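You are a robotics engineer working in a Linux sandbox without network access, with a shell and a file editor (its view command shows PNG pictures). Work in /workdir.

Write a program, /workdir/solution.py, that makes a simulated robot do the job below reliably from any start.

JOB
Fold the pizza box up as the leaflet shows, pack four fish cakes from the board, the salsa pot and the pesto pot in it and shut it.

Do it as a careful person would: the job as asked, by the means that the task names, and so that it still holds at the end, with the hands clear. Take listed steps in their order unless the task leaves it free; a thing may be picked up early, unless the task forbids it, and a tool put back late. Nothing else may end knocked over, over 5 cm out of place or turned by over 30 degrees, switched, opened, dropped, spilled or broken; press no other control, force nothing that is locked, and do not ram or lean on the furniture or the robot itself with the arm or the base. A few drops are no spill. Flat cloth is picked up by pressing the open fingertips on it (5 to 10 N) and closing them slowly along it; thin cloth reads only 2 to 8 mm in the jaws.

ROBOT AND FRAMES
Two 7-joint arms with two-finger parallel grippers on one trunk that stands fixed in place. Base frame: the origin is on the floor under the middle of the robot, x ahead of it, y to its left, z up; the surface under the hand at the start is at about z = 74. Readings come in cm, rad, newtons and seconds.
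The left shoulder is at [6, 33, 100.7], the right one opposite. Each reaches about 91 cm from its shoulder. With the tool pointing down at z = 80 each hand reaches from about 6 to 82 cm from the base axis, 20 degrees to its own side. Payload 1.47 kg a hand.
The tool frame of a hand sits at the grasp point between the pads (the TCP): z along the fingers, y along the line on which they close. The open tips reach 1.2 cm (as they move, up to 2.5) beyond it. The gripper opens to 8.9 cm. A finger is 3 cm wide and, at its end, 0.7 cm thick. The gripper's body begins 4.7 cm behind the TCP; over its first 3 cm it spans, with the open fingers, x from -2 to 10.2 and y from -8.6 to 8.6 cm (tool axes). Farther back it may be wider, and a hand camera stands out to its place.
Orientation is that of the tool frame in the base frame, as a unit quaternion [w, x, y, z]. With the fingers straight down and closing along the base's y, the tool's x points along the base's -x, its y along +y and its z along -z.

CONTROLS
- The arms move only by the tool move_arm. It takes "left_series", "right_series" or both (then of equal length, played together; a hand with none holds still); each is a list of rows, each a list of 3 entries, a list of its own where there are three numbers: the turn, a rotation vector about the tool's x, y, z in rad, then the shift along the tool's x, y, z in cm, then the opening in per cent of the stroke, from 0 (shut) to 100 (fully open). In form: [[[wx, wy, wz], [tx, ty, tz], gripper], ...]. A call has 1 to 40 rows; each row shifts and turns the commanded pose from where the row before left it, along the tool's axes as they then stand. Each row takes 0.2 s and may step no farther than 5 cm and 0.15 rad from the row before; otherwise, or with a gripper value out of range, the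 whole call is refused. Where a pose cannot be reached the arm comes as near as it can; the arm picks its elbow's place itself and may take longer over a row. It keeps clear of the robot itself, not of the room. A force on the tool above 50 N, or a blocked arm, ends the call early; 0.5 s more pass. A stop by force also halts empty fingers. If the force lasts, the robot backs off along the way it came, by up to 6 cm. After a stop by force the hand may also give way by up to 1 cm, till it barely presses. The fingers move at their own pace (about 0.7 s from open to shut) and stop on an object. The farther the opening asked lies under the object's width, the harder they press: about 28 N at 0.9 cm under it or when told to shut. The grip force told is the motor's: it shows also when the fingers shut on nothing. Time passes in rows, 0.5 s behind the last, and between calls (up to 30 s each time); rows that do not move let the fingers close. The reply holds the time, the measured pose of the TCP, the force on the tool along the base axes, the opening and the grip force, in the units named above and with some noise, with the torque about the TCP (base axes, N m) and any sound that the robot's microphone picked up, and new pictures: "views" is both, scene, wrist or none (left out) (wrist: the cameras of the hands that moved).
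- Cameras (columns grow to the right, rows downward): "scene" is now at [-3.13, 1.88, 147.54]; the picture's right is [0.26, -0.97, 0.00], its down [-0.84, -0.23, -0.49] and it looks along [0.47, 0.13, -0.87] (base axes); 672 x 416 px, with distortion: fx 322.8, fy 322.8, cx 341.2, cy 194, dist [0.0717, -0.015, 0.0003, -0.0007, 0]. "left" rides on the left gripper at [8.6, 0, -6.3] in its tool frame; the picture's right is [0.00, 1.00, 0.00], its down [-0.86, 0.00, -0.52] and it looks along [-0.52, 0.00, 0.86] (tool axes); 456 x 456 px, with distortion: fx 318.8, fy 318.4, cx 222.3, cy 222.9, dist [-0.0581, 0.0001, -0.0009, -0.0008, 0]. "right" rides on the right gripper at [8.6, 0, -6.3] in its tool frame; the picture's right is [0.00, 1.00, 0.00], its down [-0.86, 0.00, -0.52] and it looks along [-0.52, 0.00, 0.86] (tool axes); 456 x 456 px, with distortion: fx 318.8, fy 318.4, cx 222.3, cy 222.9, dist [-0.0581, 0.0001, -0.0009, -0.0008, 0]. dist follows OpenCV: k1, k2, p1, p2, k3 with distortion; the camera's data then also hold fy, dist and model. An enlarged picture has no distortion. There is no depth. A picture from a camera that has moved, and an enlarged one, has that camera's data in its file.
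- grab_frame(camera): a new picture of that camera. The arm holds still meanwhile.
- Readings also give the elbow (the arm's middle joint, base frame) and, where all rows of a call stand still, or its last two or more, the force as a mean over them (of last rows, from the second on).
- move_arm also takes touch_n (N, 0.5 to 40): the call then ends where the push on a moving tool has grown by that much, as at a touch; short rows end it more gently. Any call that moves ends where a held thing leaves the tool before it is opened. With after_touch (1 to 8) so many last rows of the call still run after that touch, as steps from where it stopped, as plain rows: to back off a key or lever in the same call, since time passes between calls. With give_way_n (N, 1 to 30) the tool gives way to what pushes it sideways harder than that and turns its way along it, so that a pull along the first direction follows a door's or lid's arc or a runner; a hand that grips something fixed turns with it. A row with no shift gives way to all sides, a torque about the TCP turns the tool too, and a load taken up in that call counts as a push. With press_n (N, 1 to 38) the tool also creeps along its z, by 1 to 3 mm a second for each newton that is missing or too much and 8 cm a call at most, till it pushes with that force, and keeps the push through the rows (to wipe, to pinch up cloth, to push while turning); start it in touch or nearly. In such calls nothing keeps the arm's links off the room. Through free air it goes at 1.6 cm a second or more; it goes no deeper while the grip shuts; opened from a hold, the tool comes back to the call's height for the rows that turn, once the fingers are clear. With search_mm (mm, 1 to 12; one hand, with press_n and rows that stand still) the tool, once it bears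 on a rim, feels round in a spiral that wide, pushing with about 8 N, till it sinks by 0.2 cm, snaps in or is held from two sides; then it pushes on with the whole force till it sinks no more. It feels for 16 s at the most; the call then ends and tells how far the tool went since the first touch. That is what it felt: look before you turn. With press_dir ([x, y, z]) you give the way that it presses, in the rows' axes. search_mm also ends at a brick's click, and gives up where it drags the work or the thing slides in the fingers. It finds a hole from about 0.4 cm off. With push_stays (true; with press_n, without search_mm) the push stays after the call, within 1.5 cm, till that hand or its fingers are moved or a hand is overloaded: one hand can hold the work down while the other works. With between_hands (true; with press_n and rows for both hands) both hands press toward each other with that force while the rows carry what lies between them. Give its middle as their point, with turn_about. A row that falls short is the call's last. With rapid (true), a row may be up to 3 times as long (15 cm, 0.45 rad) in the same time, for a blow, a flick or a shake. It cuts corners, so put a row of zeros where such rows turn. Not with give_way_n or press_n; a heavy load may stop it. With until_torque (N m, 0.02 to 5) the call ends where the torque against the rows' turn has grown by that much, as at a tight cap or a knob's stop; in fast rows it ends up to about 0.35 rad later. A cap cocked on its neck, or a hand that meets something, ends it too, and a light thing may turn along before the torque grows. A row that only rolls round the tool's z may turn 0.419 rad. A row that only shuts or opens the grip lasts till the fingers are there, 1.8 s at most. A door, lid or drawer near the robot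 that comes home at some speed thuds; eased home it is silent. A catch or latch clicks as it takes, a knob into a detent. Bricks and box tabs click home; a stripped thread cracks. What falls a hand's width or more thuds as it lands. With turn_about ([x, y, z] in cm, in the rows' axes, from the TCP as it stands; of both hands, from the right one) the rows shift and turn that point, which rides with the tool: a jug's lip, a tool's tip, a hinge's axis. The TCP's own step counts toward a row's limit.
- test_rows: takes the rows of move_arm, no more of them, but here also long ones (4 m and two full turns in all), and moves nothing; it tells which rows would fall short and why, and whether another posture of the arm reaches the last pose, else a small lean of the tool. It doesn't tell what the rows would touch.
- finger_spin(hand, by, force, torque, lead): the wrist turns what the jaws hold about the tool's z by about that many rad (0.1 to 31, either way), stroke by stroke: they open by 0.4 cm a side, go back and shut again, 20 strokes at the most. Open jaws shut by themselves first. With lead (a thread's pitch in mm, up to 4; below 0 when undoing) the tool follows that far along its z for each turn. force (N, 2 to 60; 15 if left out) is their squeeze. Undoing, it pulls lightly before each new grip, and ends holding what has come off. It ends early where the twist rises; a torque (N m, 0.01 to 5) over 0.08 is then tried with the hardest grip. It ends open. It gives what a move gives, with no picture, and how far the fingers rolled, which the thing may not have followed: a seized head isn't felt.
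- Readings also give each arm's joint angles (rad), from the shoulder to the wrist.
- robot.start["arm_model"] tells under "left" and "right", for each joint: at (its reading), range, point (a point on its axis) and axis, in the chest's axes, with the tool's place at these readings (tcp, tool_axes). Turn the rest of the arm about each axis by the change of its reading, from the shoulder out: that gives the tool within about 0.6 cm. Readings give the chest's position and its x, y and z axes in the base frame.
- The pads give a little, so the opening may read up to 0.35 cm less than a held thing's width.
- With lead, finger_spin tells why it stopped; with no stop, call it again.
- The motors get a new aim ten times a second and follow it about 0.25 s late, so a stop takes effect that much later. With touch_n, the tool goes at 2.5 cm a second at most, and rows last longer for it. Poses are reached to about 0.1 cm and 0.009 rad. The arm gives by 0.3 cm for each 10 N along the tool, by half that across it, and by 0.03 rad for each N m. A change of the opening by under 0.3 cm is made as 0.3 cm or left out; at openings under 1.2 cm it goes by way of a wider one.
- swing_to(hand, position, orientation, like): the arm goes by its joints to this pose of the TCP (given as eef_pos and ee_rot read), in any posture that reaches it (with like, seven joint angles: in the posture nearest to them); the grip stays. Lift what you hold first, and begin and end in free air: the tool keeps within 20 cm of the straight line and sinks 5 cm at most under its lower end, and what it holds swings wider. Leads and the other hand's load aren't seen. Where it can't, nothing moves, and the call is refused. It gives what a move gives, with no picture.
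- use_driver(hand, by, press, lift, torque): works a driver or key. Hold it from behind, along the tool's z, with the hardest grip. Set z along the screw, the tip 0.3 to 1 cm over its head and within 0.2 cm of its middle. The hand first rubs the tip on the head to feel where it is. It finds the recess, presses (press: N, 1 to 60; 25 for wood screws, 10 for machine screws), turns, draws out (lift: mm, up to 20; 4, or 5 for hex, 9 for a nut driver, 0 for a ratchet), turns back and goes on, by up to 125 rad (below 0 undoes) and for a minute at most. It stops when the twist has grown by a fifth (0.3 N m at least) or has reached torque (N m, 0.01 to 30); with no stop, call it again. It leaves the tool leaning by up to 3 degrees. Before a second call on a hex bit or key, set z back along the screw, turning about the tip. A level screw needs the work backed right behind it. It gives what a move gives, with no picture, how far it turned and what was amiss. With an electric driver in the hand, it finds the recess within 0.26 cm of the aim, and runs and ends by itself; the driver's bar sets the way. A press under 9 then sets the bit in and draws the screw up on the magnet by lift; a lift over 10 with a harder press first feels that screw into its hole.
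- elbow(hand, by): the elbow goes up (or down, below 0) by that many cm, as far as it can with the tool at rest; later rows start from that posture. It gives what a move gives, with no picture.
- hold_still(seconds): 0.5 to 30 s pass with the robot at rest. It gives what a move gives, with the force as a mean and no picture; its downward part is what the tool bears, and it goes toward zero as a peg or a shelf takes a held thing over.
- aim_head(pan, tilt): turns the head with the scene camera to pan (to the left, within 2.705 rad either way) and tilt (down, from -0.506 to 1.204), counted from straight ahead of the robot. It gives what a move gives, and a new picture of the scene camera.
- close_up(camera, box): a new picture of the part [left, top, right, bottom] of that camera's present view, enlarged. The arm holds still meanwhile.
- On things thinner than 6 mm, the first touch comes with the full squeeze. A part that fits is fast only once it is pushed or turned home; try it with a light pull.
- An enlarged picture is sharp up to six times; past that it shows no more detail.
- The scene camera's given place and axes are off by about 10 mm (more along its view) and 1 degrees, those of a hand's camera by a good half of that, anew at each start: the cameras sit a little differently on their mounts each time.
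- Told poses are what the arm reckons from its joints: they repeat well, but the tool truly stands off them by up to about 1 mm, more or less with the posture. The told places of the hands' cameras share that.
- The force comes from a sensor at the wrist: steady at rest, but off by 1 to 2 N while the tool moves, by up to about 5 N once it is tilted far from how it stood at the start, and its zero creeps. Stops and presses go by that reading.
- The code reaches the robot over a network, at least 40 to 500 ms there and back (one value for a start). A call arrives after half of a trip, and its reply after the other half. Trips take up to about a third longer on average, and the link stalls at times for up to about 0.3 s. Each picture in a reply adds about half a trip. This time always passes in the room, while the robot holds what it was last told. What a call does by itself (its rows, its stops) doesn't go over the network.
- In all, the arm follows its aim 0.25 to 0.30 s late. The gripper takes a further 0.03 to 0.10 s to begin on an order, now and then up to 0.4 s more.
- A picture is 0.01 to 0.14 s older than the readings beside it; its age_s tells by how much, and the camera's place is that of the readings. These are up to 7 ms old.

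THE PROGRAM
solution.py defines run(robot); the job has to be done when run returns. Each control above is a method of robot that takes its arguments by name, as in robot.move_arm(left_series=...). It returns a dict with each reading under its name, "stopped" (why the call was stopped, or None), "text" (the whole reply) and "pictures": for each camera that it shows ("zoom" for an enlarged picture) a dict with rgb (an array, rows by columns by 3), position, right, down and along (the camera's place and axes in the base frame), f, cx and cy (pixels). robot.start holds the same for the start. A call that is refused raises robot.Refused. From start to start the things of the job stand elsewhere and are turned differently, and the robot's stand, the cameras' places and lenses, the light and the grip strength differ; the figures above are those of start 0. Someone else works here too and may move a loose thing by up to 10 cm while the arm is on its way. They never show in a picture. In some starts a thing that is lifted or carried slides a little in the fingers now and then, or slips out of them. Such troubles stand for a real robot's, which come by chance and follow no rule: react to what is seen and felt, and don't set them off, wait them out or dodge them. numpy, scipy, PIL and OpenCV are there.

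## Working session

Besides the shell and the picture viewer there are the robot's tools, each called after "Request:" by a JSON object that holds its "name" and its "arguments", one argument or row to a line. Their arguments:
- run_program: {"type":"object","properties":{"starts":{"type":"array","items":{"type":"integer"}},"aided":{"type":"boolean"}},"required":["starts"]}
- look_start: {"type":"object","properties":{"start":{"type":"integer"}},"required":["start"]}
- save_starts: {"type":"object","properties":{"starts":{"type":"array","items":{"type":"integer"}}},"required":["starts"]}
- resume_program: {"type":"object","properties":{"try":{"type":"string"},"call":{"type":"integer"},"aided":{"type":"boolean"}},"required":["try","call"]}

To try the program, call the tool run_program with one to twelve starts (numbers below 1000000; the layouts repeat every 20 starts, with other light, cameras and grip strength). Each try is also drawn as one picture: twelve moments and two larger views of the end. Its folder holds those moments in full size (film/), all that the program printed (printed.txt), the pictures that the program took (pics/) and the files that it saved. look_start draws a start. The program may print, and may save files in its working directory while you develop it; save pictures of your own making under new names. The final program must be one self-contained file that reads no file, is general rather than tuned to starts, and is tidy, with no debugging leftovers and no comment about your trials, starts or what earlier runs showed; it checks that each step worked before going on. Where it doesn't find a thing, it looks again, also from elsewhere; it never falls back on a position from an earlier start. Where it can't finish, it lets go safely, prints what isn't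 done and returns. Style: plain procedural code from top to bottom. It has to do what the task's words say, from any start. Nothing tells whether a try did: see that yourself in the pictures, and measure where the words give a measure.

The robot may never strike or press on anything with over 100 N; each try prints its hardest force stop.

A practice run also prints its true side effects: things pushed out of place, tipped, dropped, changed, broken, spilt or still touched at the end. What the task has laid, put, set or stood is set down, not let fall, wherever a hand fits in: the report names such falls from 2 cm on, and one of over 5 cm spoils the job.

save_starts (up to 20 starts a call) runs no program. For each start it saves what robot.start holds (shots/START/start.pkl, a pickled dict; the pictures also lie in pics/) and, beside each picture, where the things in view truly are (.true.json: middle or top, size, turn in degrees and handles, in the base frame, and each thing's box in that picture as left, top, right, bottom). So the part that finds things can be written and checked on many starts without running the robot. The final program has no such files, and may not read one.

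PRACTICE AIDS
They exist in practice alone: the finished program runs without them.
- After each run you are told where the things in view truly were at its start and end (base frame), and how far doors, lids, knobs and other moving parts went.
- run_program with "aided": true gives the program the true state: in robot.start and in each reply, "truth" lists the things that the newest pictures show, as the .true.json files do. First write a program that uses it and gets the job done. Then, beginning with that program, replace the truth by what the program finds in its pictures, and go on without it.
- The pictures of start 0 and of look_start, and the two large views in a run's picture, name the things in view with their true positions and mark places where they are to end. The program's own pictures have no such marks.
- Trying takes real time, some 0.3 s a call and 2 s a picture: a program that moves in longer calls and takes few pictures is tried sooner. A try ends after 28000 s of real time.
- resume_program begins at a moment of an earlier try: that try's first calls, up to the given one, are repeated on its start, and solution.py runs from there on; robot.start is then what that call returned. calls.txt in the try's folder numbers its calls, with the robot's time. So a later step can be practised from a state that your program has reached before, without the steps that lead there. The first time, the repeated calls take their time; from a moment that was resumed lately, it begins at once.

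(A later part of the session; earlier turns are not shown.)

```bash
cd /workdir && cat src/fold.py
```

```text
# ---------------------------------------------------------------- laying the blank out

def gap_to(polygon, points):
    """The least distance of the points from a polygon; below 0 where one lies inside."""
    contour = np.asarray(polygon, np.float32)
    return min(-cv2.pointPolygonTest(contour, (float(point[0]), float(point[1])), True) for point in points)


def clear_of_board(box, corners, gap):
    """The place `box`, shifted to the right until the area round these corners keeps `gap` from the board."""
    box = vec(*box)
    hull = cv2.convexHull(np.asarray(corners, np.float32)[:, :2].copy())[:, 0]
    hull = np.column_stack([hull, np.zeros(len(hull))])
    while min(gap_to(now['board'], to_world(hull, box)), gap_to(to_world(hull, box)[:, :2], now['board'])) < gap:
        box[1] -= 0.5
    return box


def blank_place():
    """Square to the robot, near the table's edge, with room for a finger between the blank and the board."""
    corners = np.concatenate(slabs({}) + [vec((-2, 22.5, 0), (2, 22.5, 0))])
    return clear_of_board((max(now['edge'] + 17.5, 36), -14, 0), corners, 1.8)


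def look_round(view):
    """Notes the board and the table's edge where the view shows them. True if both are known."""
    for name, found in (('board', find_board(view)), ('edge', find_table_edge(view))):
        if found is not None:
            now[name] = found
    return 'board' in now and 'edge' in now


def survey():
    """With the hands out of the way, finds the blank, the board and the table's edge."""
    travel({hand: (vec(36, 49 * OWN[hand] - 3, now['table'] + 26), tool(-90), STROKE) for hand in HANDS})
    for pan, tilt in ((0.0, 1.0), (0.25, 0.9), (-0.25, 1.1)):
        view = now['scene'] = view_of(call('aim_head', pan=pan, tilt=tilt)['pictures']['scene'], 'scene')
        box, _, mounts, hits = fit_box([view], {}, rough_box(view, {}, vec(45, -15, 0), 35, 90), cameras=['scene'])
        if share(hits) > 0.7:
            now.update(box=box, mounts=mounts)
            if look_round(view):
                return
    raise Trouble('the blank, the board or the edge of the table was not found')


def press_down(spots, newtons, beside=None):
    """Presses shut fingers on the card at each hand's (x, y, axes), with a look at the box before and after.

    `beside` is a point and axes at which the other hand waits. Returns a function that gives a hand's pose."""
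    def pose(hand, height, box=None):
        x, y, axes = spots[hand]
        touch = CARD + FINGER / 2 * abs(axes[2, 0]) + 0.6 * abs(axes[2, 1])
        return at((x, y, touch + height), axes, rear=rears.get(hand, 0), box=box)

    def in_place():
        look()
        return all(np.linalg.norm(beyond(hand, pose(hand, 0))[:2]) < 1.5 for hand in spots)

    for attempt in range(5):
        rears = {}
        rears = {hand: least_rear(hand, pose(hand, 0), pose(hand, 8)) for hand in spots}
        goals = {hand: pose(hand, 8) for hand in spots}
        for hand in set(HANDS) - set(spots) if beside else ():
            goals[hand] = at(*beside, rear=least_rear(hand, at(*beside)))
        travel(goals)
        if not in_place():
            continue
        heights = (4.5, 1.5, 0.6, 0.1, -0.3, -0.15 - 0.02 * newtons)
        move({hand: [pose(hand, height) for height in heights] for hand in spots}, settle=2)
        if bear({hand: (0, 0, newtons) for hand in spots}, within=5) and in_place():
            return pose
        rise(9, *spots)
    raise Trouble('the card could not be held down')


def drag_blank():
    """Slides the flat blank to its place under the fingertips of both hands."""
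    pose = press_down({'left': (0, 10, facing('left', 0, 18)), 'right': (2, -28, facing('right', 0, 18))}, 15)
    depth = {hand: now[hand][0][2] - pose(hand, 0)[0][2] for hand in HANDS}
    start, goal, corners = now['box'], blank_place(), np.concatenate(slabs({}))
    away = start - 1.5 * np.append(turn('z', start[2])[:2, 1], 0)
    count = int(max(np.linalg.norm((goal - away)[:2]) / 1.2, abs(goal[2] - away[2]) / 3)) + 2
    places = [start] + [clear_of_board(box, corners, 0.8) for box in np.linspace(away, goal, count)]
    move({hand: [pose(hand, depth[hand], box) for box in places] for hand in HANDS}, step=1.6, settle=2)
    set_box(*goal)
    rise(9, *HANDS)


def calibrate():
    """Learns how the three cameras sit on their mounts, from views of the flat blank."""
    for attempt in range(3):
        hover = (0, 12, 22), facing('left')
        travel({'left': at(*hover, STROKE, rear=least_rear('left', at(*hover), least=21)),
                'right': at((0, -28, 24), facing('right'), STROKE)}, settle=2)
        look()
        views = [snap('left'), snap('right')]
        for point, camera in (((2, -10, 24), 0), ((0, 4, 24), 90)):
            travel({'left': at((0, 38, 24), facing('left', 0, 18), STROKE), 'right': at(point, tool(camera), STROKE)}, settle=2)
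            views.append(snap('right'))
        travel({'right': at((0, -34, 22), facing('right', 0, 18), STROKE)}, settle=2)
        views.append(enlarged(to_world(np.concatenate(slabs({}))), 4))
        box, _, mounts, hits = fit_box(views, {}, now['box'], cameras=list(now['mounts']))
        if share(hits) > 0.8:
            now.update(box=box, mounts=mounts)
            return look_round(snap('scene'))
    raise Trouble('the views of the blank do not agree')


def lay_out():
    survey()
    drag_blank()
    calibrate()
    for attempt in range(3):
        x, y, yaw = now['box'] - blank_place()
        if -0.8 < x < 2 and -2 < y < 1 and abs(yaw) < 3:
            return
        drag_blank()
        look()
    raise Trouble('the blank would not slide into place')


# ---------------------------------------------------------------- folding the tray

def hold(hand, x, y, lean_x, lean=18, beside=None):
    """Holds the card down with shut fingers until that hand is moved again."""
    press_down({hand: (x, y, facing(hand, lean_x, lean))}, 31, beside)


def fold_panel(hand, name, wide, along, over):
    """Lifts a flat panel by its edge, folds it to `over` degrees and lets the crease set. The other hand holds."""
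    out = vec(*PANELS[name][2], 0)
    hinge, jaws, rear = vec(*PANELS[name][1], 0) @ out, min(wide + 2.3, STROKE), 0

    def pose(reach, z, tilt=4.5, width=jaws):
        axes = facing(hand, out[0] * tilt) if out[0] else tool(0, 0, out[1] * tilt)
        return at(out * reach + along * np.abs(out[[1, 0, 2]]) + vec(0, 0, z), axes, width, out, rear)

    def arc(angle, radius, tilt, width=jaws):
        return pose(hinge + radius * cos(angle) + 0.15 * sin(angle), radius * sin(angle) - 0.15 * min(cos(angle), 0),
                    tilt, width)

    rear = least_rear(hand, pose(hinge + wide + 1, 8), pose(hinge + wide, 0), arc(over, wide, 12, 2.5))
    travel({hand: pose(hinge + wide + 1, 8)})
    for push in range(14, 20):
        # One pad, just clear of the table, presses on the card's edge and takes it up by friction.
        move({hand: [pose(hinge + wide + 1, z) for z in (4, 2, 0.7, 0.2, -0.1)]}, settle=2)
        move({hand: [shifted(hand, -out * x) for x in (0.5, 0.9, 1.2, 1 + 0.06 * push)]}, settle=2)
        bear({hand: [push * x if x else None for x in out[:2]] + [2], other(hand): (None, None, 33)}, within=3)
        hinge += beyond(hand, pose(hinge + wide, 0)) @ out
        give = beyond(hand, now[hand]) @ out
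        move({hand: [arc(a, wide - give, 4.5) for a in (12 / wide, 28 / wide, 12, 17, 23, 29, 36, 43)]}, settle=2)
        lifted = force(hand) @ out > 16 / wide
        move({hand: [arc(30, wide + 0.8, 4.5), pose(hinge + wide + 1, 1.5)]})
        if lifted:
            break
    else:
        raise Trouble(f'the {name} would not come up')
    move({hand: [pose(hinge + wide + x, z, 11) for x, z in ((1, 1), (1, 0.25), (1, 0.2), (0.3, 0.2), (-0.1, 0.2), (-0.3, 0.25))]})
    way = [(11, 0.9, jaws), (19, 0.87, jaws), (28, 0.83, jaws), (38, 0.79, jaws), (49, 0.76, 5.5), (61, 0.74, 5),
           (75, 0.72, 4), (90, 0.72, 3)]
    way = [arc(a, wide * r, 11, width) for a, r, width in way if a <= over]
    move({hand: way}, settle=2)
    if force(hand) @ out < 6 / wide:
        raise Trouble(f'the {name} slid off the finger')
    if over > 90:
        move({hand: [arc(a, wide * 0.76 - 0.1, 12, 2.5) for a in np.linspace(90, over, 7)[1:]]}, settle=2)
    call('hold_still', seconds=5)
    back = [(145, 2.5), (130, 3), (110, 4), (90, 5), (60, jaws), (40, jaws), (25, jaws)]
    move({hand: [arc(a, wide * 0.78, 12, width) for a, width in back if over / 3 < a < over]
          + [pose(hinge + wide + 1, 4), pose(hinge + wide + 1, 8)]})
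    now['folds'][name] = 0.57 * over


def fold_ear(hand, side, end, seconds=0, lean_x=0):
    """Sweeps an ear (end +1: front, -1: back) inward with one finger and squeezes it toward its side wall."""
    name, rear = f"{SIDES[side]} {'front' if end > 0 else 'back'} ear", 0

    def pose(x, y, width, z=2.2):
        return at((side * x, end * y, z - FINGER / 2 * sin(rear)), facing(hand, lean_x), width, (-side, 0, 0), rear)

    rear = least_rear(hand, pose(13.6, 13, 0, 9), pose(7.2, 7.2, 5))
    travel({hand: pose(13.6, 13, 0, 9)})
    sweep = ((13.6, 13, 0), (10, 13, 1), (7.6, 12.3, 4), (7.2, 10.8, 5), (7.2, 8.5, 5), (7.6, 7.2, 4.4))
    move({hand: [pose(*point) for point in sweep]}, step=1.6)
    move({hand: [pose(9.85 - width, 7.2, width) for width in (2.6, 2.2)]}, settle=3)
    if seconds:
        call('hold_still', seconds=seconds)
    move({hand: [pose(7.6, 7.2, 4.4), pose(7.2, 8.5, 5), pose(7.2, 11, 5), pose(7.2, 14, 5), pose(7.2, 14, 5, 9)]})
    now['folds'][name] = 82


def fold_sides():
    for side, hand in ((1, 'right'), (-1, 'left')):
        along = 1.5 * OWN[hand]
        hold(other(hand), -4 * side, -along, -12 * side, beside=((12.5 * side, along, 9), facing(hand)))
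        fold_panel(hand, SIDES[side] + ' side', WALL, along, 163)
        rise(9, other(hand))


def fold_front_ears():
    hold('right', 0, -3, 0, beside=((-13, 14, 10), facing('left')))
    fold_ear('left', -1, 1)
    fold_ear('left', 1, 1)


def fold_front_wall():
    look()
    fold_panel('left', 'front wall', 9.95, 0, 66)


def roll_inner_wall():
    """One finger backs the front wall while the other rolls the inner wall over it; a press sets the tabs."""
    rear = 0

    def pose(y, z, lean=0, width=0):
        return at((0, HALF + y, z), tool(0, 0, lean), width, (0, -1, 0), rear)

    def follow(points, **options):
        move({'left': [pose(*point) for point in points]}, **options)

    look()
    rear, clicks = least_rear('left', pose(-2.4, 1, 0, 2.6), pose(-1.8, 7, 0, 3)), now['clicks']
    follow([(13, 12, 10), (11.5, 4, 10)])
    follow([(9.5, 4.0, 10), (7.5, 5.3, 15), (5, 6.9, 25, 1), (2.8, 7.8, 35, 3), (0.8, 8.2, 42, 4.8),
            (-0.7, 8.0, 46, 5.6), (-2.0, 7.5, 47, 5.4), (-3.1, 6.8, 44, 4.6)], step=1.5, settle=2)
    follow([(-3.3, 5.6, 30, 4.05), (-3.1, 4.6, 17, 3.45), (-2.8, 3.4, 0, 3.0), (-2.4, 2.2, 0, 2.6), (-2.4, 1.0, 0, 2.6)],
           step=0.5, settle=2)
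    follow([(-2.1, 1.1, 0, 2.3), (-1.7, 1.3, 0, 1.9), (-1.3, 1.5, 0, 1.5), (-0.9, 1.6, 0, 1.1), (-0.35, 1.7)],
           step=0.25, settle=3)
    follow([(-1.8, 1.6, 0, 3)] * 3)
    follow([(-1.8, 7, 0, 3), (-0.4, 7), (-0.4, 6)])
    follow([(-0.4, 4.5)], step=0.4, settle=3)
    follow([(-0.4, 8)])
    if now['clicks'] < clicks + 2:
        raise Trouble('the tabs did not click into their slots')
    now['folds'].update(dict.fromkeys(LOCKED, 90))


def fold_back_ears():
    """The left hand takes the tray by its front wall, slides it nearer and holds it while the right hand folds."""
    rear = 0

    def pose(z, width, box=None):
        return at((0, HALF - 0.35, z), tool(0), width, rear=rear, box=box)

    look()
    corners = vec((10.5, 10.5), (-10.5, 10.5), (-14, -37), (14, -37), (-3, 15), (3, 15))
    goal = clear_of_board((max(now['edge'] + 16, 37), -6, 0), corners, 1)
    rear = least_rear('left', pose(2.2, 0), pose(9, 4))
    travel({'left': pose(9, 4)})
    move({'left': [pose(2.2, 4), pose(2.2, 0.9)]})
    move({'left': [(*now['left'][:2], 0)]}, settle=2)
    if opening('left') < 0.4:
        raise Trouble('the front wall is not between the fingers')
    rise(9, 'right')
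    move({'left': [(*pose(2.2, 0.9, goal)[:2], 0)]}, step=1.5, swing=0.05, settle=2)
    set_box(*goal)
    look()
    fold_ear('right', 1, -1, 3)
    fold_ear('right', -1, -1, 3, 12)
```

```bash
cd /workdir && cat src/lid.py src/pack.py src/main.py src/dev.py; cat x.py; cat build.py
```

```text
# ---------------------------------------------------------------- folding the lid

def tipped(point, angle):
    """A point of the tray when that is tipped up by `angle` about the back crease."""
    pivot = vec(0, -HALF, CARD / 2)
    return pivot + turn('x', angle) @ (np.asarray(point, float) - pivot)


def fold_back_wall():
    """With the lid held flat, tips the tray up until the back wall stands square to its floor."""
    face, rear = HALF + 0.6, 0

    def pose(angle, outward):
        return at(tipped((0, face + outward, 3.6), angle), tool(0, 0, np.interp(angle, (0, 90), (42, 15))), rear=rear)

    hold('right', 2.5, -24, 25)
    move({'left': [(*now['left'][:2], 4)] * 3})
    rise(10, 'left')
    look()
    rear = least_rear('left', pose(90, 0), pose(60, 0))
    travel({'left': at((0, face + 3, 10), tool(0, 0, 42), rear=rear)})
    move({'left': [pose(0, 2.5), pose(0, 0.5)]})
    move({'left': [pose(0, -0.3)]}, step=0.5, settle=2)
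    if not bear({'left': (None, 8, None)}, within=2):
        raise Trouble('the finger does not bear on the front wall')
    face += beyond('left', pose(0, 0))[1]
    move({'left': [pose(a, -0.35) for a in (3, 8, 15, 22, 30, 38, 45, 52, 60, 68, 75, 80, 85, 90)]}, step=1.5, settle=2)
    call('hold_still', seconds=5)
    move({'left': [pose(a, -0.3) for a in (82, 75, 68, 60, 52, 45, 38)]}, step=1.5, settle=2)
    move({'left': [pose(38, 0.4), pose(38, 4)]}, step=0.7, settle=2)
    now['folds']['floor'] = 35
    move({'left': [shifted('left', (0, 0, 3))]})


def set_tray_down():
    """The right hand takes the lid by its far wing and lets it rise until the tray stands on the table."""
    def pose(angle, width, back=0.0):
        axes = turn('x', -angle) @ tool(-90, 0, -15)
        return at(tipped((9.0, -21.5, 1.9), -angle) - axes[:, 2] * back, axes, width)

    travel({'right': pose(0, 4, 7)})
    move({'right': [pose(0, 4), pose(0, 0.9)]})
    move({'right': [(*now['right'][:2], 0)]}, settle=2)
    move({'left': [shifted('left', by) for by in ((0, 0, 5), (0, 4, 14), (0, 12, 20))]})
    travel({'left': at((0, 18, 22), facing('left', 0, 18))})
    move({'right': [pose(a, 0) for a in (5, 10, 16, 22, 28, 34, 39)]}, step=1.2, settle=2)
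    move({'right': [(*now['right'][:2], 3.5)] * 3})
    move({'right': [pose(39, 3.5, 8)]})
    move({'right': [shifted('right', (0, -15, 8))]})
    del now['folds']['floor']
    now['folds']['back wall'] = 38


def fold_wings_and_flap():
    travel({'left': at((-10, -6, 19), facing('left', -3, 10), 4)})
    look()
    fold_panel('left', 'near wing', 3.98, -24, 165)
    hold('left', -3, -22, -16, 28)
    rise(9, 'right')
    fold_panel('right', 'far wing', 3.98, -23.5, 168)
    move({'right': [shifted('right', (0, -10, 1))]})
    fold_panel('right', 'flap', 4.0, -1, 100)
    look()
    set_tray_down()


# ---------------------------------------------------------------- shutting the box

def lid_point(lid, radius, off):
    """A point `off` over the middle plane of the lid, when that is turned by `lid` degrees from upright."""
    return vec(0, -HALF, 4.95) + radius * vec(0, sin(lid), cos(lid)) + off * vec(0, -cos(lid), sin(lid))


def shut_lid():
    """The right hand folds the lid over and backs the box; the left tucks the flap in and presses the lid home."""
    def front(y, z, lean=50):
        return at((0, y, z), tool(0, 0, lean))

    def on_flap(lid, flap, lean, off=0.0):
        point = lid_point(lid, 18.35, 0) + 2.5 * vec(0, sin(lid + flap), cos(lid + flap))
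        point[1] -= np.interp(flap, (57, 80, 100), (0, 0.5, 0.7))
        return at(point + (0.2 + off) * vec(0, -cos(lid + flap), sin(lid + flap)), tool(0, 0, lean))

    def behind(point, lean, width=0.0):
        return at(point, tool(0, 0, -lean), width, (0, 1, 0))

    def astride(lid):
        """One fingertip on the lid, the other on the back wall."""
        top = lid_point(lid, 7.3 + (lid - 68) * 0.035, 0.2)
        return behind(top, np.degrees(np.arccos((top[1] + 9.85) / 8.3)), 8.3)

    rise(12, 'left')
    travel({'left': front(16, 12), 'right': behind((0, -42, 24), 50)})
    look()
    travel({'left': front(14, 10), 'right': behind((0, -42, 14), 50)})
    move({'left': [front(13, 4), front(10.3, 4)], 'right': [behind((0, -38, 3.2), 55)]}, step=3)
    move({'right': [behind((0, -23, 3.2), 58)]})
    move({'right': [behind(tipped((0, -HALF - 12, -0.4), -a), 62) for a in (35, 50, 62, 74, 83, 90)]}, step=1.5, settle=2)
    move({'right': [behind(lid_point(a, 7.3, 0.3), np.interp(a, (0, 30, 68), (62, 55, 18)))
                    for a in (8, 16, 24, 32, 40, 48, 56, 62, 68)]}, step=1, swing=0.08, settle=2)
    move({'right': [behind(lid_point(68, 7.3, 0.2), 17, width) for width in (1.5, 3, 4.5, 6, 7.2, 8.3, 8.3)] + [astride(68)]},
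         swing=0.07, settle=2)
    move({'left': [front(15, 5), front(15, 12), on_flap(68, 57, 50, 2)]})
    move({'left': [on_flap(68, flap, 55) for flap in (60, 75, 88, 100)]}, step=0.5, settle=2)
    move({'left': [on_flap(lid, 100, 58) for lid in (72, 76, 79)]}, step=0.5, settle=2)
    move({'right': [astride(77), astride(81)]}, step=0.6, swing=0.06, settle=2)
    move({'left': [shifted('left', (0, 2, 0.5))]}, step=0.6, settle=2)
    move({'left': [front(11, 10, 35), front(6, 10, 30), front(6, 7.5, 30)]})
    move({'left': [front(6, 5.25, 30)]}, step=0.4, settle=2)
    call('hold_still', seconds=5)
    move({'right': [shifted('right', (0, -0.5, 1.5)), shifted('right', (0, -4, 8))]}, step=1)
    move({'left': [front(6, 7, 30)]}, step=1)
    move({'left': [front(20, 18, 30)], 'right': [shifted('right', (0, -12, 6))]})
    now['folds'].update(dict.fromkeys(('back wall', 'lid', 'flap', 'far wing', 'near wing', 'far back ear', 'near back ear'), 90))
    look()


# ---------------------------------------------------------------- packing

SLOTS = [vec(x, y) for y in (-5.65, -0.3, 5.05) for x in (3.7, -3.7)]


def item_pose(place, height, width, rear):
    """The left hand round an item whose foot is `height` over the table at `place` (base frame)."""
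    return at((*to_box((*place, 0))[:2], height + 0.35), facing('left'), width, rear=rear)


def look_down(place):
    """The items round `place`, seen by the left hand's camera from straight above."""
    position, axes, width = item_pose(place, 6, 6.6, 21)
    position[:2] += place - (position + axes @ (8.6, 0, -6.3))[:2]
    travel({'left': (position, axes, width)}, settle=2)
    return find_items(snap('left'), place, 8)


def all_items():
    """The items in and round the box and on the board, seen from the head."""
    travel({'left': at((0, 42, 22), facing('left', 0, 18), 6.6)})
    corners = np.concatenate([to_world(slabs({})[0])[:, :2], now['board']])
    view = enlarged(np.column_stack([corners, np.full(len(corners), now['table'])]), 8)
    return find_items(view, (corners.min(axis=0) + corners.max(axis=0)) / 2, 40)


def in_tray(place):
    return np.abs(to_box((*place, 0))[:2]).max() < HALF


def pack_item(kind, place, slot):
    """Takes an item to its slot, low all the way. False if it was not found, not gripped or lost."""
    found = [spot for seen, spot, _ in look_down(place) if seen == kind and np.linalg.norm(spot - place) < 3.5]
    if not found:
        return False
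    place, goal = found[0], to_world((*slot, 0))[:2]
    foot = CARD if in_tray(place) else BOARD if gap_to(now['board'], [place]) < 0 else 0
    grip = 4.45 if kind == CAKE else 4.8
    rear = least_rear('left', item_pose(place, 6, grip, 0), item_pose(goal, 6, grip, 0), least=15)

    def pose(spot, height, width=grip):
        return item_pose(spot, height, width, rear)

    move({'left': [pose(place, 5.5, 6.6), pose(place, foot + 0.8, 6.6), pose(place, foot, 6.6)]}, step=3)
    move({'left': [pose(place, foot, 5.3), pose(place, foot)]}, settle=3)
    if now['reply']['left_finger_force'] < 0.8:
        move({'left': [pose(place, foot, 6.6)] * 2 + [pose(place, 6, 6.6)]})
        return False
    line = np.linspace(place, goal, int(np.linalg.norm(goal - place) / 1.5) + 2)
    out = np.abs(to_box(np.column_stack([line, np.zeros(len(line))]))[:, :2]).max(axis=1)
    heights = np.interp(out, (4, 5.2, 14.5, 18), (1.5, 5.9, 5.9, BOARD + 0.9))
    heights[np.argmin(out):] = heights.min(where=out == out.min(), initial=5.9)
    way = [pose(spot, height) for spot, height in zip(line, heights)] + [pose(goal, 1.1), pose(goal, 0.6), pose(goal, CARD)]
    if not move({'left': way}, step=2, settle=2, carrying=True):
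        rise(7, 'left')
        return False
    move({'left': [pose(goal, CARD, 5.6)]}, settle=2)
    move({'left': [pose(goal, 6, 5.6)]})
    return True


def pack():
    look()
    for attempt in range(8):
        items = all_items()
        look()
        packed = [to_box((*place, 0))[:2] for _, place, _ in items if in_tray(place)]
        if len(packed) == len(CONTENTS):
            return
        free = [slot for slot in SLOTS if all(np.linalg.norm(slot - spot) > 3.5 for spot in packed)]
        waiting = sorted((item for item in items if not in_tray(item[1])), key=lambda item: np.linalg.norm(item[1] - now['box'][:2]))
        for (kind, place, _), slot in zip(waiting, free):
            if not pack_item(kind, place, slot):
                break
    raise Trouble('not everything is in the box')


# ---------------------------------------------------------------- the job

STEPS = [('lay the blank out', lay_out), ('fold the side walls up', fold_sides), ('fold the front ears in', fold_front_ears),
         ('fold the front wall up', fold_front_wall), ('roll the inner wall into its slots', roll_inner_wall),
         ('fold the back ears in', fold_back_ears), ('fold the back wall up', fold_back_wall),
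         ('fold the wings and the flap in', fold_wings_and_flap), ('pack the box', pack), ('shut the box', shut_lid)]


def let_go():
    """Opens whatever grips and takes both hands up, clear of the work."""
    for hand in HANDS:
        take_measured(hand)
        try:
            move({hand: [(*now[hand][:2], min(opening(hand) + 1.2, STROKE))] * 3})
            rise(18, hand)
        except (Trouble, now['robot'].Refused) as trouble:
            print(f'The {hand} hand could not be raised: {trouble}')


def run(robot):
    begin(robot)
    for number, (_, step) in enumerate(STEPS):
        try:
            step()
        except (Trouble, robot.Refused) as trouble:
            let_go()
            print(f'Stopped: {trouble}. Not done:', '; '.join(words for words, _ in STEPS[number:]))
            return
    print('The box is folded, packed and shut.')


# ---------------------------------------------------------------- DEV
import sys as _sys, pickle as _pickle, base64 as _b64, traceback as _tb
LOG = open('log.txt', 'w'); BRIEF = open('brief.txt', 'w')
DEV = {'n': 0, 'T': {}, 'A': {}, 'truth': []}
def fm(v, d=1): return '[' + ' '.join('%.*f' % (d, x) for x in np.ravel(v)) + ']'
def say(*a, loud=False):
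    print(*a, file=BRIEF, flush=True)
    if loud: print(*a)
def note(r):
    for t in r.get('truth') or []:
        DEV['T'][t['name'].replace('pizza box ', '')] = t
        if 'now' in t: DEV['A'][''.join(w[0] for w in t['name'].split()[2:])] = t['now']
    if r.get('truth'): DEV['truth'] = r['truth']
def angles(every=False):
    A = DEV['A']; old = DEV.setdefault('shown', {})
    out = ' '.join('%s=%.0f' % (k, v) for k, v in sorted(A.items()) if abs(v - (0 if every else old.get(k, 0))) > 1.5)
    old.update({k: v for k, v in A.items() if abs(v - old.get(k, 0)) > 1.5})
    return out
def box_error():
    t = DEV['T'].get('pizza box')
    if not t: return ''
    return 'box%s' % fm([*to_box(t['centre'])[:2], wrap(t['yaw'] - 180 - now['box'][2])], 2) + (' tilt%.0f' % t['tilt'] if t.get('tilt', 0) > 1 else '')
def where():
    f = _sys._getframe(1); names = []
    while f:
        n = f.f_code.co_name
        if n not in ('call', 'move', 'where', 'run', '<lambda>', 'wrapped', 'follow', 'dev_look', 'dev_move', 'dev_call', 'travel') and f.f_code.co_filename == _FILE: names.append('%s:%d' % (n, f.f_lineno))
        f = f.f_back
    return '<'.join(names[:2])
_FILE = _sys._getframe().f_code.co_filename
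_call = call
def dev_call(control, **k):
    r = _call(control, **k); DEV['n'] += 1; note(r)
    print('#', DEV['n'], control, {a: b for a, b in k.items() if 'series' not in a}, {a: len(b) for a, b in k.items() if 'series' in a}, file=LOG); print(r['text'], file=LOG, flush=True)
    if 'left_eef_pos' in r:
        hs = [h for h in HANDS if h + '_series' in k] or HANDS
        say(DEV['n'], 't%.0f' % r['time'], where(), *['%s%s F%s w%.1f g%.1f' % (h[0].upper(), fm(tip(h)), fm(force(h)), opening(h), r[h + '_finger_force']) for h in hs], angles())
    for l in r['text'].split('\n'):
        if 'short by' in l or 'heard' in l or ('stopped' in l and 'touch_n' not in k): say('  !', DEV['n'], where(), l[:150], loud='click' not in l)
    return r
call = dev_call
_fit = fit_box
def fit_box(views, folds, box, loose=(), cameras=()):
    f = _fit(views, folds, box, loose, cameras); DEV['fit'] = f
    DEV['pics'] = DEV.get('pics', 0) + 1
    try:
        ims = []
        for v in views:
            im = np.clip(v['rgb'] * 200 * (1 - 0.3 * v['hidden'][..., None]), 0, 255).astype(np.uint8).copy()
            m = f[2][v['camera']]; smp, n, sc, e = match_outline(v, f[1], f[0], m, 0.3)
            if len(smp):
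                px = project(v, to_world(sample_points(np.concatenate(slabs(f[1])), smp), f[0]), m)[0]
                for p, q, k in zip(px, e, sc): cv2.circle(im, (int(p[0] + .5), int(p[1] + .5)), 1, (0, 255, 0) if np.linalg.norm(p - q) / k < 0.22 else (255, 0, 0), -1)
            ims.append(cv2.resize(im, (int(im.shape[1] * 416 / im.shape[0]), 416)))
        cv2.imwrite('fit%04d.jpg' % DEV['n'], np.concatenate(ims, 1)[..., ::-1])
    except Exception as e: say('draw', e)
    keep = now['box']; now['box'] = f[0]
    say('   fit', DEV['n'], where(), fm(f[0]), 'share %.2f/%d' % (share(f[3]), sum(map(len, f[3].values()))), box_error(), ' '.join('%s=%.0f(%d/%d)' % (''.join(w[0] for w in n.split()), f[1][n], f[3][n].sum(), len(f[3][n])) for n in loose))
    now['box'] = keep
    return f
_items = find_items
def find_items(view, middle, reach):
    it = _items(view, middle, reach)
    def err(k, p):
        c = [p - t['centre'][:2] for t in DEV['truth'] if t['name'] == k]
        return fm(min(c, key=np.linalg.norm), 2) if c else ''
    say('   items', DEV['n'], *['%s%s a%.1f e%s' % (k[0], fm(to_box((*p, 0))[:2]), a, err(k, p)) for k, p, a in it])
    return it
def hand_boxes(w):
    d = tip_depth(w); k = 5.3 + 3.3 * w / 8.89; B = []
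    for s in (1, -1):
        for (y0, y1, z0, z1) in ((w / 2, w / 2 + .6, d - .9, d), (w / 2, w / 2 + 1.33, d - 4.05, d - .9), (w / 2, (w / 2 + 1.33 + k) / 2, d - 5.2, d - 3.6), (w / 4, k, -7.0, d - 5.2)):
            B.append(((-1.6, min(s * y0, s * y1), z0), (1.6, max(s * y0, s * y1), z1)))
    B += [((-2.2, -5.2, -7.7), (2.2, 5.2, -4.9)), ((-3.7, -5.2, -15), (3.7, 5.2, -7.7)), ((-6, -1.5, -12.5), (-3.3, 1.5, -8)), ((3, -.7, -10), (8, .7, -7)), ((7, -1.7, -9.5), (10.4, 1.7, -5)), ((-4.5, -4.5, -27), (4.5, 4.5, -15))]
    return np.array(B)
_G = np.array([(a, b, c) for a in np.linspace(0, 1, 4) for b in np.linspace(0, 1, 4) for c in np.linspace(0, 1, 4) if {a, b, c} & {0, 1}])
def hand_points(wp):
    B = hand_boxes(wp[2]); return (B[:, None, 0] + _G[None] * (B[:, None, 1] - B[:, None, 0])).reshape(-1, 3) @ wp[1].T + wp[0]
def sdist(P, wp):
    B = hand_boxes(wp[2]); q = ((P - wp[0]) @ wp[1])[:, None]
    e = np.maximum(B[None, :, 0] - q, q - B[None, :, 1]); return np.linalg.norm(np.maximum(e, 0), axis=2) + np.minimum(e.max(2), 0)
def clear(a, b):
    if np.linalg.norm(a[0] - b[0]) > 30: return 20
    return min(sdist(hand_points(a), b).min(), sdist(hand_points(b), a).min())
_move = move
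def dev_move(ways, **k):
    if ways:
        n = max(len(w) for w in ways.values()); worst = 99
        for i in sorted(set(list(range(0, n, max(1, n // 5))) + [n - 1])):
            worst = min(worst, clear(*[ways[h][min(i, len(ways[h]) - 1)] if h in ways else now[h] for h in HANDS]))
        if worst < 0.8: say('  ! hands %.1f apart in call %d' % (worst, DEV['n'] + 1), where())
    return _move(ways, **k)
move = dev_move
def shot(point, size=16):
    enlarged(to_world([point]), size)
def wrap_step(number, step):
    def wrapped():
        state = {k: v for k, v in now.items() if k not in ('robot', 'reply')}
        if 'scene' in state: state['scene'] = {k: v for k, v in state['scene'].items() if np.size(v) < 50}
        _pickle.dump((DEV['n'], state, DEV['A']), open('state%d.pkl' % number, 'wb'))
        say('== step', number, step.__name__, 'call', DEV['n'])
        try: step()
        except Exception:
            say('FAILED at', DEV['n'], step.__name__, box_error(), angles(True), loud=True); say(_tb.format_exc()[-700:])
            if 'scene' in now: shot((0, -8, 3), 22)
            raise
        say('== done', number, 't%.0f' % now['reply']['time'], fm(now['box']), box_error(), angles(True))
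        if number == STOP: raise SystemExit
    return wrapped
RESUME, FIRST, STOP = None, 0, 99
#SETTINGS
STEPS = [(w, wrap_step(i, s)) for i, (w, s) in enumerate(STEPS)][FIRST:]
_begin = begin
def begin(robot):
    _begin(robot); note(robot.start)
    if RESUME:
        DEV['n'], state, A = _pickle.loads(_b64.b64decode(RESUME)); now.update(state); DEV['A'] = dict(A, **DEV['A'])
_run = run
def run(robot):
    try: _run(robot)
    except SystemExit: pass
    print('t%.0f' % now['reply']['time'], DEV['n'], angles(True))
def roll_inner_wall():
    def pose(y, z, lean=0, width=0):
        return at((0, HALF + y, z), tool(0, 0, lean), width, (0, -1, 0))
    def follow(points, **options):
        for point in points: move({'left': [pose(*point)]}, **dict(options, settle=2))
    move({'left':[pose(*p) for p in [(13, 12, 10), (11.5, 3.6, 10)]]})
    move({'left':[pose(*p) for p in [(9.5, 3.6, 10), (7.5, 4.4, 15), (5, 5.3, 25), (2.8, 6.0, 35, 1), (0.8, 6.4, 45, 2), (-0.3, 6.6, 50, 3)]]}, step=1.5, settle=2)
    follow([(-1.15,6.3,52,3.2),(-1.6,5.9,51,3.3),(-1.95,5.4,50,3.4),(-2.15,4.9,48,3.5),(-2.35,4.4,45,3.6),(-2.9,3.7,32,3.65),(-3.1,2.7,16,3.45),(-2.9,1.7,3,3.1),(-2.7,0.9,0,2.9)], step=0.5)
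    follow([(-2.1, 1.1, 0, 2.3), (-1.7, 1.3, 0, 1.9), (-1.3, 1.5, 0, 1.5), (-0.9, 1.6, 0, 1.1), (-0.35, 1.7)], step=0.25)
    move({'left':[pose(-1.8, 1.6, 0, 3)] * 3})
    follow([(-1.8, 7, 0, 3), (-0.4, 7), (-0.4, 6)])
    follow([(-0.4, 4.5)], step=0.4)
    follow([(-0.4, 8)])
STEPS[4]=('roll',roll_inner_wall)
"""build.py [final] | [stop=N] [from=RUN:STEP] [extra=file]"""
import sys,glob,base64,pickle,py_compile
a=dict(x.split('=') if '=' in x else (x,1) for x in sys.argv[1:])
s=''.join(open('src/%s.py'%n).read() for n in 'core vision fold pack lid main'.split())
if 'final' not in a:
    st=''
    if 'from' in a:
        r,k=a['from'].split(':'); d=sorted(glob.glob('runs/%s*'%r))[-1]; b=open('%s/state%s.pkl'%(d,k),'rb').read()
        st+='RESUME, FIRST = %r, %s\n'%(base64.b64encode(b).decode(),k); print('resume',d,'call',pickle.loads(b)[0])
    if 'stop' in a: st+='STOP = %s\n'%a['stop']
    if 'extra' in a: st+=open(a['extra']).read()
    s+=open('src/dev.py').read().replace('#SETTINGS',st)
open('solution.py','w').write(s); py_compile.compile('solution.py',doraise=True)
```

```bash
cd /workdir && cat src/vision.py
```

```text
# ---------------------------------------------------------------- the box as a model

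def panel_list():
    """For each panel: the panel that it hangs on, a point of its crease, its outward direction and its corners."""
    def across(*corners):
        return list(corners) + [(-x, y) for x, y in corners[::-1]]

    panels = {
        'floor': (None, (0, -HALF), (0, 1), across((HALF, -HALF), (HALF, HALF))),
        'front wall': ('floor', (0, HALF), (0, 1), across((9.7, HALF), (9.7, 14.5))),
        'wall top': ('front wall', (0, 14.5), (0, 1), across((9.35, 14.5), (9.35, 15.1))),
        'inner wall': ('wall top', (0, 15.1), (0, 1), across((9.33, 15.1), (9.07, 19.65))),
        'back wall': ('floor', (0, -HALF), (0, -1), across((HALF, -14.5), (HALF, -HALF))),
        'lid': ('back wall', (0, -14.5), (0, -1), across((9.3, -32.85), (9.3, -14.5))),
        'flap': ('lid', (0, -32.85), (0, -1), across((7.55, -36.85), (8.75, -32.85)))}
    for side, name in SIDES.items():
        def mirrored(*corners):
            return [(side * x, y) for x, y in corners]

        panels[name + ' side'] = ('floor', (side * HALF, 0), (side, 0),
                                  mirrored((HALF, -9.35), (14.45, -9.35), (14.45, 9.35), (HALF, 9.35)))
        panels[name + ' front ear'] = (name + ' side', (0, 9.35), (0, 1),
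                                       mirrored((9.9, 9.35), (14.25, 9.35), (14.25, 13.3), (13.3, 15.25), (9.9, 15.25)))
        panels[name + ' back ear'] = (name + ' side', (0, -9.35), (0, -1),
                                      mirrored((9.9, -14.95), (13.3, -14.95), (14.25, -12.95), (14.25, -9.35), (9.9, -9.35)))
        panels[name + ' tab'] = ('inner wall', (0, 19.6), (0, 1), mirrored((3.6, 19.6), (7.2, 19.6), (7.2, 19.93), (3.6, 19.93)))
        panels[name + ' wing'] = ('lid', (side * 9.22, 0), (side, 0),
                                  mirrored((9.22, -32.15), (13.22, -30.6), (13.22, -19.45), (11.9, -17), (10.5, -15.55),
                                           (9.22, -15.05)))
    return panels


def edge_samples():
    """Points along all edges of the panels' two faces: panel, the two corners' numbers and the share between them."""
    samples, first = [], 0
    for panel, (_, _, _, corners) in enumerate(PANELS.values()):
        for face in range(2):
            for i, corner in enumerate(corners):
                j = (i + 1) % len(corners)
                count = int(np.linalg.norm(np.subtract(corners[j], corner)) / 0.7)
                samples += [(panel, first + i, first + j, (k + 1) / (count + 1)) for k in range(count)]
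            first += len(corners)
    return np.array(samples)


SIDES = {1: 'far', -1: 'near'}
LOCKED = ('front wall', 'wall top', 'inner wall', 'far side', 'near side', 'far front ear', 'near front ear')
PANELS = panel_list()
SAMPLES = edge_samples()


def slabs(folds):
    """The corners of each panel in the box frame. `folds` gives the creases' angles; 'floor' tips the tray up."""
    frames, result = {None: (np.eye(3), np.zeros(3))}, []
    for name, (parent, crease, outward, corners) in PANELS.items():
        crease = vec(*crease, CARD / 2)
        bend = cv2.Rodrigues(vec(outward[1], -outward[0], 0) * np.radians(folds.get(name, 0)))[0]
        if name == 'back wall' and 'floor' in folds:
            parent = None
        axes, origin = frames[parent]
        axes, origin = frames[name] = axes @ bend, axes @ (crease - bend @ crease) + origin
        result.append(np.array([(x, y, z) for z in (0, CARD) for x, y in corners]) @ axes.T + origin)
    return result


def sample_points(corners, samples):
    share = samples[:, 3:]
    return corners[samples[:, 1].astype(int)] * (1 - share) + corners[samples[:, 2].astype(int)] * share


# ---------------------------------------------------------------- pictures

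def view_of(picture, camera):
    """A picture without distortion or colour cast, with its camera's pose and the place of the arms in it."""
    matrix = np.array([[picture['f'], 0, picture['cx']], [0, picture.get('fy', picture['f']), picture['cy']], [0, 0, 1]])
    rgb = np.ascontiguousarray(picture['rgb'])
    if picture.get('dist') is not None:
        rgb = cv2.undistort(rgb, matrix, np.array(picture['dist'], float))
    rgb = rgb.astype(np.float32) + 2
    smooth = cv2.GaussianBlur(rgb, (0, 0), 1)
    if camera not in now['white']:
        low, high = np.percentile(smooth[..., 2], (75, 92))
        now['white'][camera] = np.median(smooth[(smooth[..., 2] >= low) & (smooth[..., 2] <= high)], axis=0)
    rgb, smooth = rgb / now['white'][camera], np.log(smooth / now['white'][camera])
    view = dict(camera=camera, matrix=matrix, size=rgb.shape[1::-1], rgb=rgb, light=np.exp(smooth.max(axis=2)),
                warm=smooth[..., 0] - smooth[..., 2], red=smooth[..., 0] - smooth[..., 1],
                position=np.array(picture['position'], float),
                axes=np.array([picture['right'], picture['down'], picture['along']], float).T,
                carrier=np.eye(3) if camera == 'scene' else measured(camera)[1])
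    view['hidden'] = arm_mask(view)
    return view


def lens(view, mount=None):
    """The camera's true place and axes. `mount` is the shift and turn by which it sits off its given pose."""
    mount = now['mounts'][view['camera']] if mount is None else mount
    return (view['position'] + view['carrier'] @ mount[:3],
            cv2.Rodrigues(view['carrier'] @ np.radians(mount[3:]))[0] @ view['axes'])


def project(view, points, mount=None):
    """Pixels of points in the base frame, and how many pixels a cm takes there."""
    position, axes = lens(view, mount)
    seen = (np.asarray(points, float) - position) @ axes
    depth = np.maximum(seen[..., 2], 0.5)
    return seen[..., :2] / depth[..., None] * np.diag(view['matrix'])[:2] + view['matrix'][:2, 2], view['matrix'][0, 0] / depth


def on_level(view, pixels, height):
    """Where the rays through these pixels meet the level `height` over the table."""
    position, axes = lens(view)
    rays = np.concatenate([pixels, np.ones_like(pixels[..., :1])], axis=-1) @ np.linalg.inv(view['matrix']).T @ axes.T
    return position + rays * (now['table'] + height - position[2]) / np.minimum(rays[..., 2:], -1e-3)


def pick(image, pixels):
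    """The image's values at these pixels, 0 outside."""
    grid = np.asarray(pixels, np.float32).reshape(len(pixels), -1, 2)
    return cv2.remap(image, grid, None, cv2.INTER_LINEAR).reshape(np.shape(pixels)[:-1] + image.shape[2:])


def from_above(view, image, middle, reach, cell, height=0.0):
    """The image laid out on the level `height` round `middle`, rows along y, and the place of each of its cells."""
    steps = np.arange(-reach, reach, cell)
    grid = np.stack([*np.meshgrid(middle[0] + steps, middle[1] + steps),
                     np.full((len(steps),) * 2, now['table'] + height)], axis=-1)
    return pick(image.astype(np.float32), project(view, grid)[0]), grid[..., :2]


def arm_mask(view):
    """The part of a picture that the arms may hide."""
    mask = np.zeros(view['warm'].shape, np.float32)
    for hand in HANDS:
        position, axes = measured(hand)
        half = min(opening(hand), STROKE) / 2
        chains = [[((0, side * (half + 0.3), 1.5), 1.8), ((0, side * (half + 1), -2), 2), ((0, side * (4 + 0.7 * half), -5), 2.4),
                   ((0, side * 2.5, -9), 3.8)] for side in (1, -1)]
        if hand != view['camera']:
            chains += [[((0, 0, -10), 5), ((0, 0, -27), 6)], [((-4, 0, -10), 2.5), ((9, 0, -7.5), 2.8)]]
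        chains = [[(position + axes @ point, radius) for point, radius in chain] for chain in chains]
        if hand != view['camera']:
            elbow = np.array(now['reply'][hand + '_elbow'], float)
            chains.append([(position - 25 * axes[:, 2], 8), (elbow, 8), (vec(*SHOULDER[hand], CHEST), 8)])
        for chain in chains:
            for (start, radius), (end, end_radius) in zip(chain, chain[1:]):
                pixels, scales = project(view, np.linspace(start, end, 12))
                for pixel, scale, size in zip(pixels, scales, np.linspace(radius, end_radius, 12)):
                    if scale < view['matrix'][0, 0] / 4:
                        cv2.circle(mask, (int(pixel[0]), int(pixel[1])), int(size * scale), 1, -1)
    return mask


def snap(camera):
    return view_of(call('grab_frame', camera=camera)['pictures'][camera], camera)


def enlarged(points, margin):
    """An enlarged picture from the scene camera that takes in these points."""
    pixels, scales = project(now['scene'], points)
    low = np.maximum(pixels.min(axis=0) - margin * scales.mean(), 0)
    high = np.minimum(pixels.max(axis=0) + margin * scales.mean(), now['scene']['size'])
    reply = call('close_up', camera='scene', box=[int(value) for value in (*low, *high)])
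    return view_of(reply['pictures']['zoom'], 'scene')


# ---------------------------------------------------------------- finding the box

def rough_box(view, folds, near, reach, turns):
    """The place within `reach` cm and `turns` degrees of `near` where the model best covers the brown of the card."""
    cell, half = 0.5, 48
    card = (view['warm'] > 0.3) & (view['red'] < 0.38) & (view['light'] > 0.2)
    brown = from_above(view, (card - 0.5) * (1 - view['hidden']), near, half + reach, cell)[0]
    parts, found = slabs(folds), []
    for yaw in near[2] + np.arange(-turns, turns + 1, 3):
        shape = np.zeros((int(2 * half / cell),) * 2, np.float32)
        for corners in parts:
            shadow = on_level(view, project(view, to_world(corners, (*near[:2], yaw)))[0], 0)
            cv2.fillConvexPoly(shape, cv2.convexHull(np.round((shadow[:, :2] - near[:2] + half) / cell).astype(np.int32)), 1)
        template = 2 * shape - cv2.dilate(shape, np.ones((11, 11), np.uint8))
        _, score, _, (column, row) = cv2.minMaxLoc(cv2.matchTemplate(brown, template, cv2.TM_CCORR))
        found.append((score, near[0] - reach + column * cell, near[1] - reach + row * cell, yaw))
    return vec(*max(found)[1:])


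def match_outline(view, folds, box, mount, reach):
    """For the visible points of the model's outline: their samples, normals, scales and the card's edge near each."""
    parts = slabs(folds)
    corners, scales = project(view, to_world(np.concatenate(parts), box), mount)
    shape = np.zeros(np.multiply(view['warm'].shape, 4), np.uint8)
    for part in np.split(corners, np.cumsum([len(part) for part in parts])[:-1]):
        cv2.fillConvexPoly(shape, cv2.convexHull(np.round(np.clip(part, -4000, 4000) * 64).astype(np.int32)), 1, shift=4)
    pixels, scale = project(view, to_world(sample_points(np.concatenate(parts), SAMPLES), box), mount)
    along = corners[SAMPLES[:, 2].astype(int)] - corners[SAMPLES[:, 1].astype(int)]
    normals = along[:, ::-1] * (1, -1) / (np.linalg.norm(along, axis=1, keepdims=True) + 1e-9)
    normals *= np.where(pick(shape, 4 * (pixels + 0.6 * normals)) > 0, -1, 1)[:, None]

    def across(image, offsets, zoom=1):
        return pick(image, zoom * (pixels[:, None] + normals[:, None] * np.asarray(offsets)[..., None]))

    free = 1 - view['hidden']
    keep = (across(shape, (0.5, 2, 4, 6), 4).max(axis=1) == 0) & (across(shape, (-1, -2.5), 4).min(axis=1) > 0)
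    keep &= across(free, (-4, 0, 4)).min(axis=1) > 0.99
    pixels, normals, scale = pixels[keep], normals[keep], scale[keep]
    if not keep.any():
        return SAMPLES[keep], normals, scale, pixels
    offsets = np.arange(-60, 60.1, 0.5)
    offsets = offsets[np.abs(offsets) < reach * scale.max() + 1.5]
    blue = np.ascontiguousarray(view['rgb'][..., 2])
    rise = across(blue, offsets + 1) - across(blue, offsets - 1)
    rise *= (across(view['warm'], offsets + 3.5) < 0.24) & (np.abs(offsets) < reach * scale[:, None] + 1.5)
    rise *= np.maximum(across(view['warm'], offsets - 3), across(view['warm'], offsets - 5)) > 0.28
    weight = np.maximum(rise - 0.6 * rise.max(axis=1, keepdims=True), 0)
    weight *= np.abs(offsets - offsets[rise.argmax(axis=1)][:, None]) < 2.1
    offset = np.where(rise.max(axis=1) > 0.07, weight @ offsets / (weight.sum(axis=1) + 1e-9), np.nan)
    return SAMPLES[keep], normals, scale, pixels + normals * offset[:, None]


def fit_box(views, folds, box, loose=(), cameras=()):
    """Fits the box's place, the `loose` creases and the `cameras`' mounts to the card's outline in the views.

    Returns the place, the creases, the mounts and, for each panel, whether each visible point lies on the outline."""
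    def unpack(values):
        mounts = dict(now['mounts'], **dict(zip(cameras, values[3 + len(loose):].reshape(-1, 6))))
        return values[:3], dict(folds, **dict(zip(loose, values[3:]))), mounts

    def misses(values):
        place, angles, mounts = unpack(values)
        corners = to_world(np.concatenate(slabs(angles)), place)
        return np.concatenate([
            np.sum((project(view, sample_points(corners, samples), mounts[view['camera']])[0] - edges) * normals, axis=1) / scale
            for view, (samples, normals, scale, edges) in zip(views, matches)])

    prior = np.concatenate([box, [folds.get(name, 0) for name in loose], np.zeros(6 * len(cameras))])
    spread = np.concatenate([(3, 3, 8), [6] * len(loose), [0.7] * 6 * len(cameras)])
    values = np.concatenate([prior[:3 + len(loose)]] + [now['mounts'][camera] for camera in cameras])
    for reach in (2.0, 1.2, 0.6, 0.3):
        place, angles, mounts = unpack(values)
        matches = [match_outline(view, angles, place, mounts[view['camera']], reach) for view in views]
        values = least_squares(lambda v: np.append(np.nan_to_num(misses(v)), 0.03 * (v - prior) / spread), values,
                               loss='cauchy', f_scale=reach / 4, x_scale=spread, max_nfev=12).x
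    hits = np.abs(np.nan_to_num(misses(values), nan=9)) < 0.22
    panels = np.concatenate([match[0][:, 0] for match in matches])
    return (*unpack(values), {name: hits[panels == number] for number, name in enumerate(PANELS)})


def share(hits, *names):
    """Which part of the visible outline of these panels (of all, if none is named) lies where the model has it."""
    chosen = np.concatenate([hits[name] for name in names or PANELS])
    return chosen.sum() / max(len(chosen), 5 if names else 40)


def look():
    """Finds the box anew in an enlarged picture. Returns its creases as measured, and how each panel fits."""
    folds = now['folds']
    loose = [name for name in folds if name not in LOCKED or 'inner wall' not in folds]
    for attempt in range(3):
        views = [enlarged(to_world(np.concatenate(slabs(folds))), 14 if attempt else 3)]
        near = rough_box(views[0], folds, now['box'], 13, 36) if attempt else now['box']
        views += [snap(hand) for hand in HANDS if attempt == 2]
        box, angles, _, hits = fit_box(views, folds, near, loose)
        if share(hits) > 0.7:
            set_box(*box)
            return angles, hits
    raise Trouble('the box is not seen as it should be')


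# ---------------------------------------------------------------- finding the other things

def find_board(view):
    """The corners of the blue board, or None."""
    blue, grid = from_above(view, view['warm'] < -0.45, (50, 10), 50, 0.25, BOARD)
    contours = cv2.findContours((blue > 0.5).astype(np.uint8), cv2.RETR_EXTERNAL, cv2.CHAIN_APPROX_SIMPLE)[0]
    hulls = [cv2.convexHull(grid[contour[:, 0, 1], contour[:, 0, 0]].astype(np.float32)) for contour in contours]
    hull = max(hulls, key=cv2.contourArea, default=None)
    if hull is not None and cv2.contourArea(hull) > 380:
        return cv2.boxPoints(cv2.minAreaRect(hull))


def find_table_edge(view):
    """The x of the wooden strip along the table's near edge, or None."""
    cell = 0.25
    warm, grid = from_above(view, np.where(view['hidden'] > 0, np.nan, view['warm']), (50, -5), 40, cell)
    bare = np.roll(np.abs(warm) < 0.17, -8, axis=1) & np.roll(np.abs(warm) < 0.17, -30, axis=1)
    strip = ((warm > 0.3) & bare)[:, :140].sum(axis=0) * cell
    if strip.max() > 10:
        return grid[0, np.flatnonzero(strip > strip.max() / 2)[-1], 0]


def find_items(view, middle, reach):
    """The kind, the place and the area of colour of each fish cake and pot within `reach` of `middle`."""
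    cell, green, items = max(0.08, reach / 200), view['warm'] - view['red'], []
    cake = (view['red'] > 0.38) & (green > 0.5) & (view['light'] > 0.2)
    colours = ((CAKE, cake, 12), ('salsa pot', (view['red'] > 0.3) & (green < 0.2), 0.4),
               ('pesto pot', (view['red'] < -0.1) & (green > 0.12), 0.4))
    disc = cv2.getStructuringElement(cv2.MORPH_ELLIPSE, (int(2.6 / cell) * 2 + 1,) * 2) * cell ** 2
    for kind, colour, least in colours:
        top, grid = from_above(view, colour & (view['light'] > 0.13) & (view['hidden'] == 0), middle, reach, cell, 3.0)
        for _, place, _ in items:
            top[np.linalg.norm(grid - place, axis=2) < 3.3] = 0
        for _ in range(CONTENTS.count(kind)):
            _, area, _, (column, row) = cv2.minMaxLoc(cv2.filter2D(top, -1, disc, borderType=cv2.BORDER_CONSTANT))
            if area < least:
                break
            place = grid[row, column]
            for _ in range(4):
                weight = top * (np.linalg.norm(grid - place, axis=2) < 2.8)
                place = np.tensordot(weight, grid, 2) / weight.sum()
            top[weight > 0] = 0
            items.append((kind, place, area))
    return items
```

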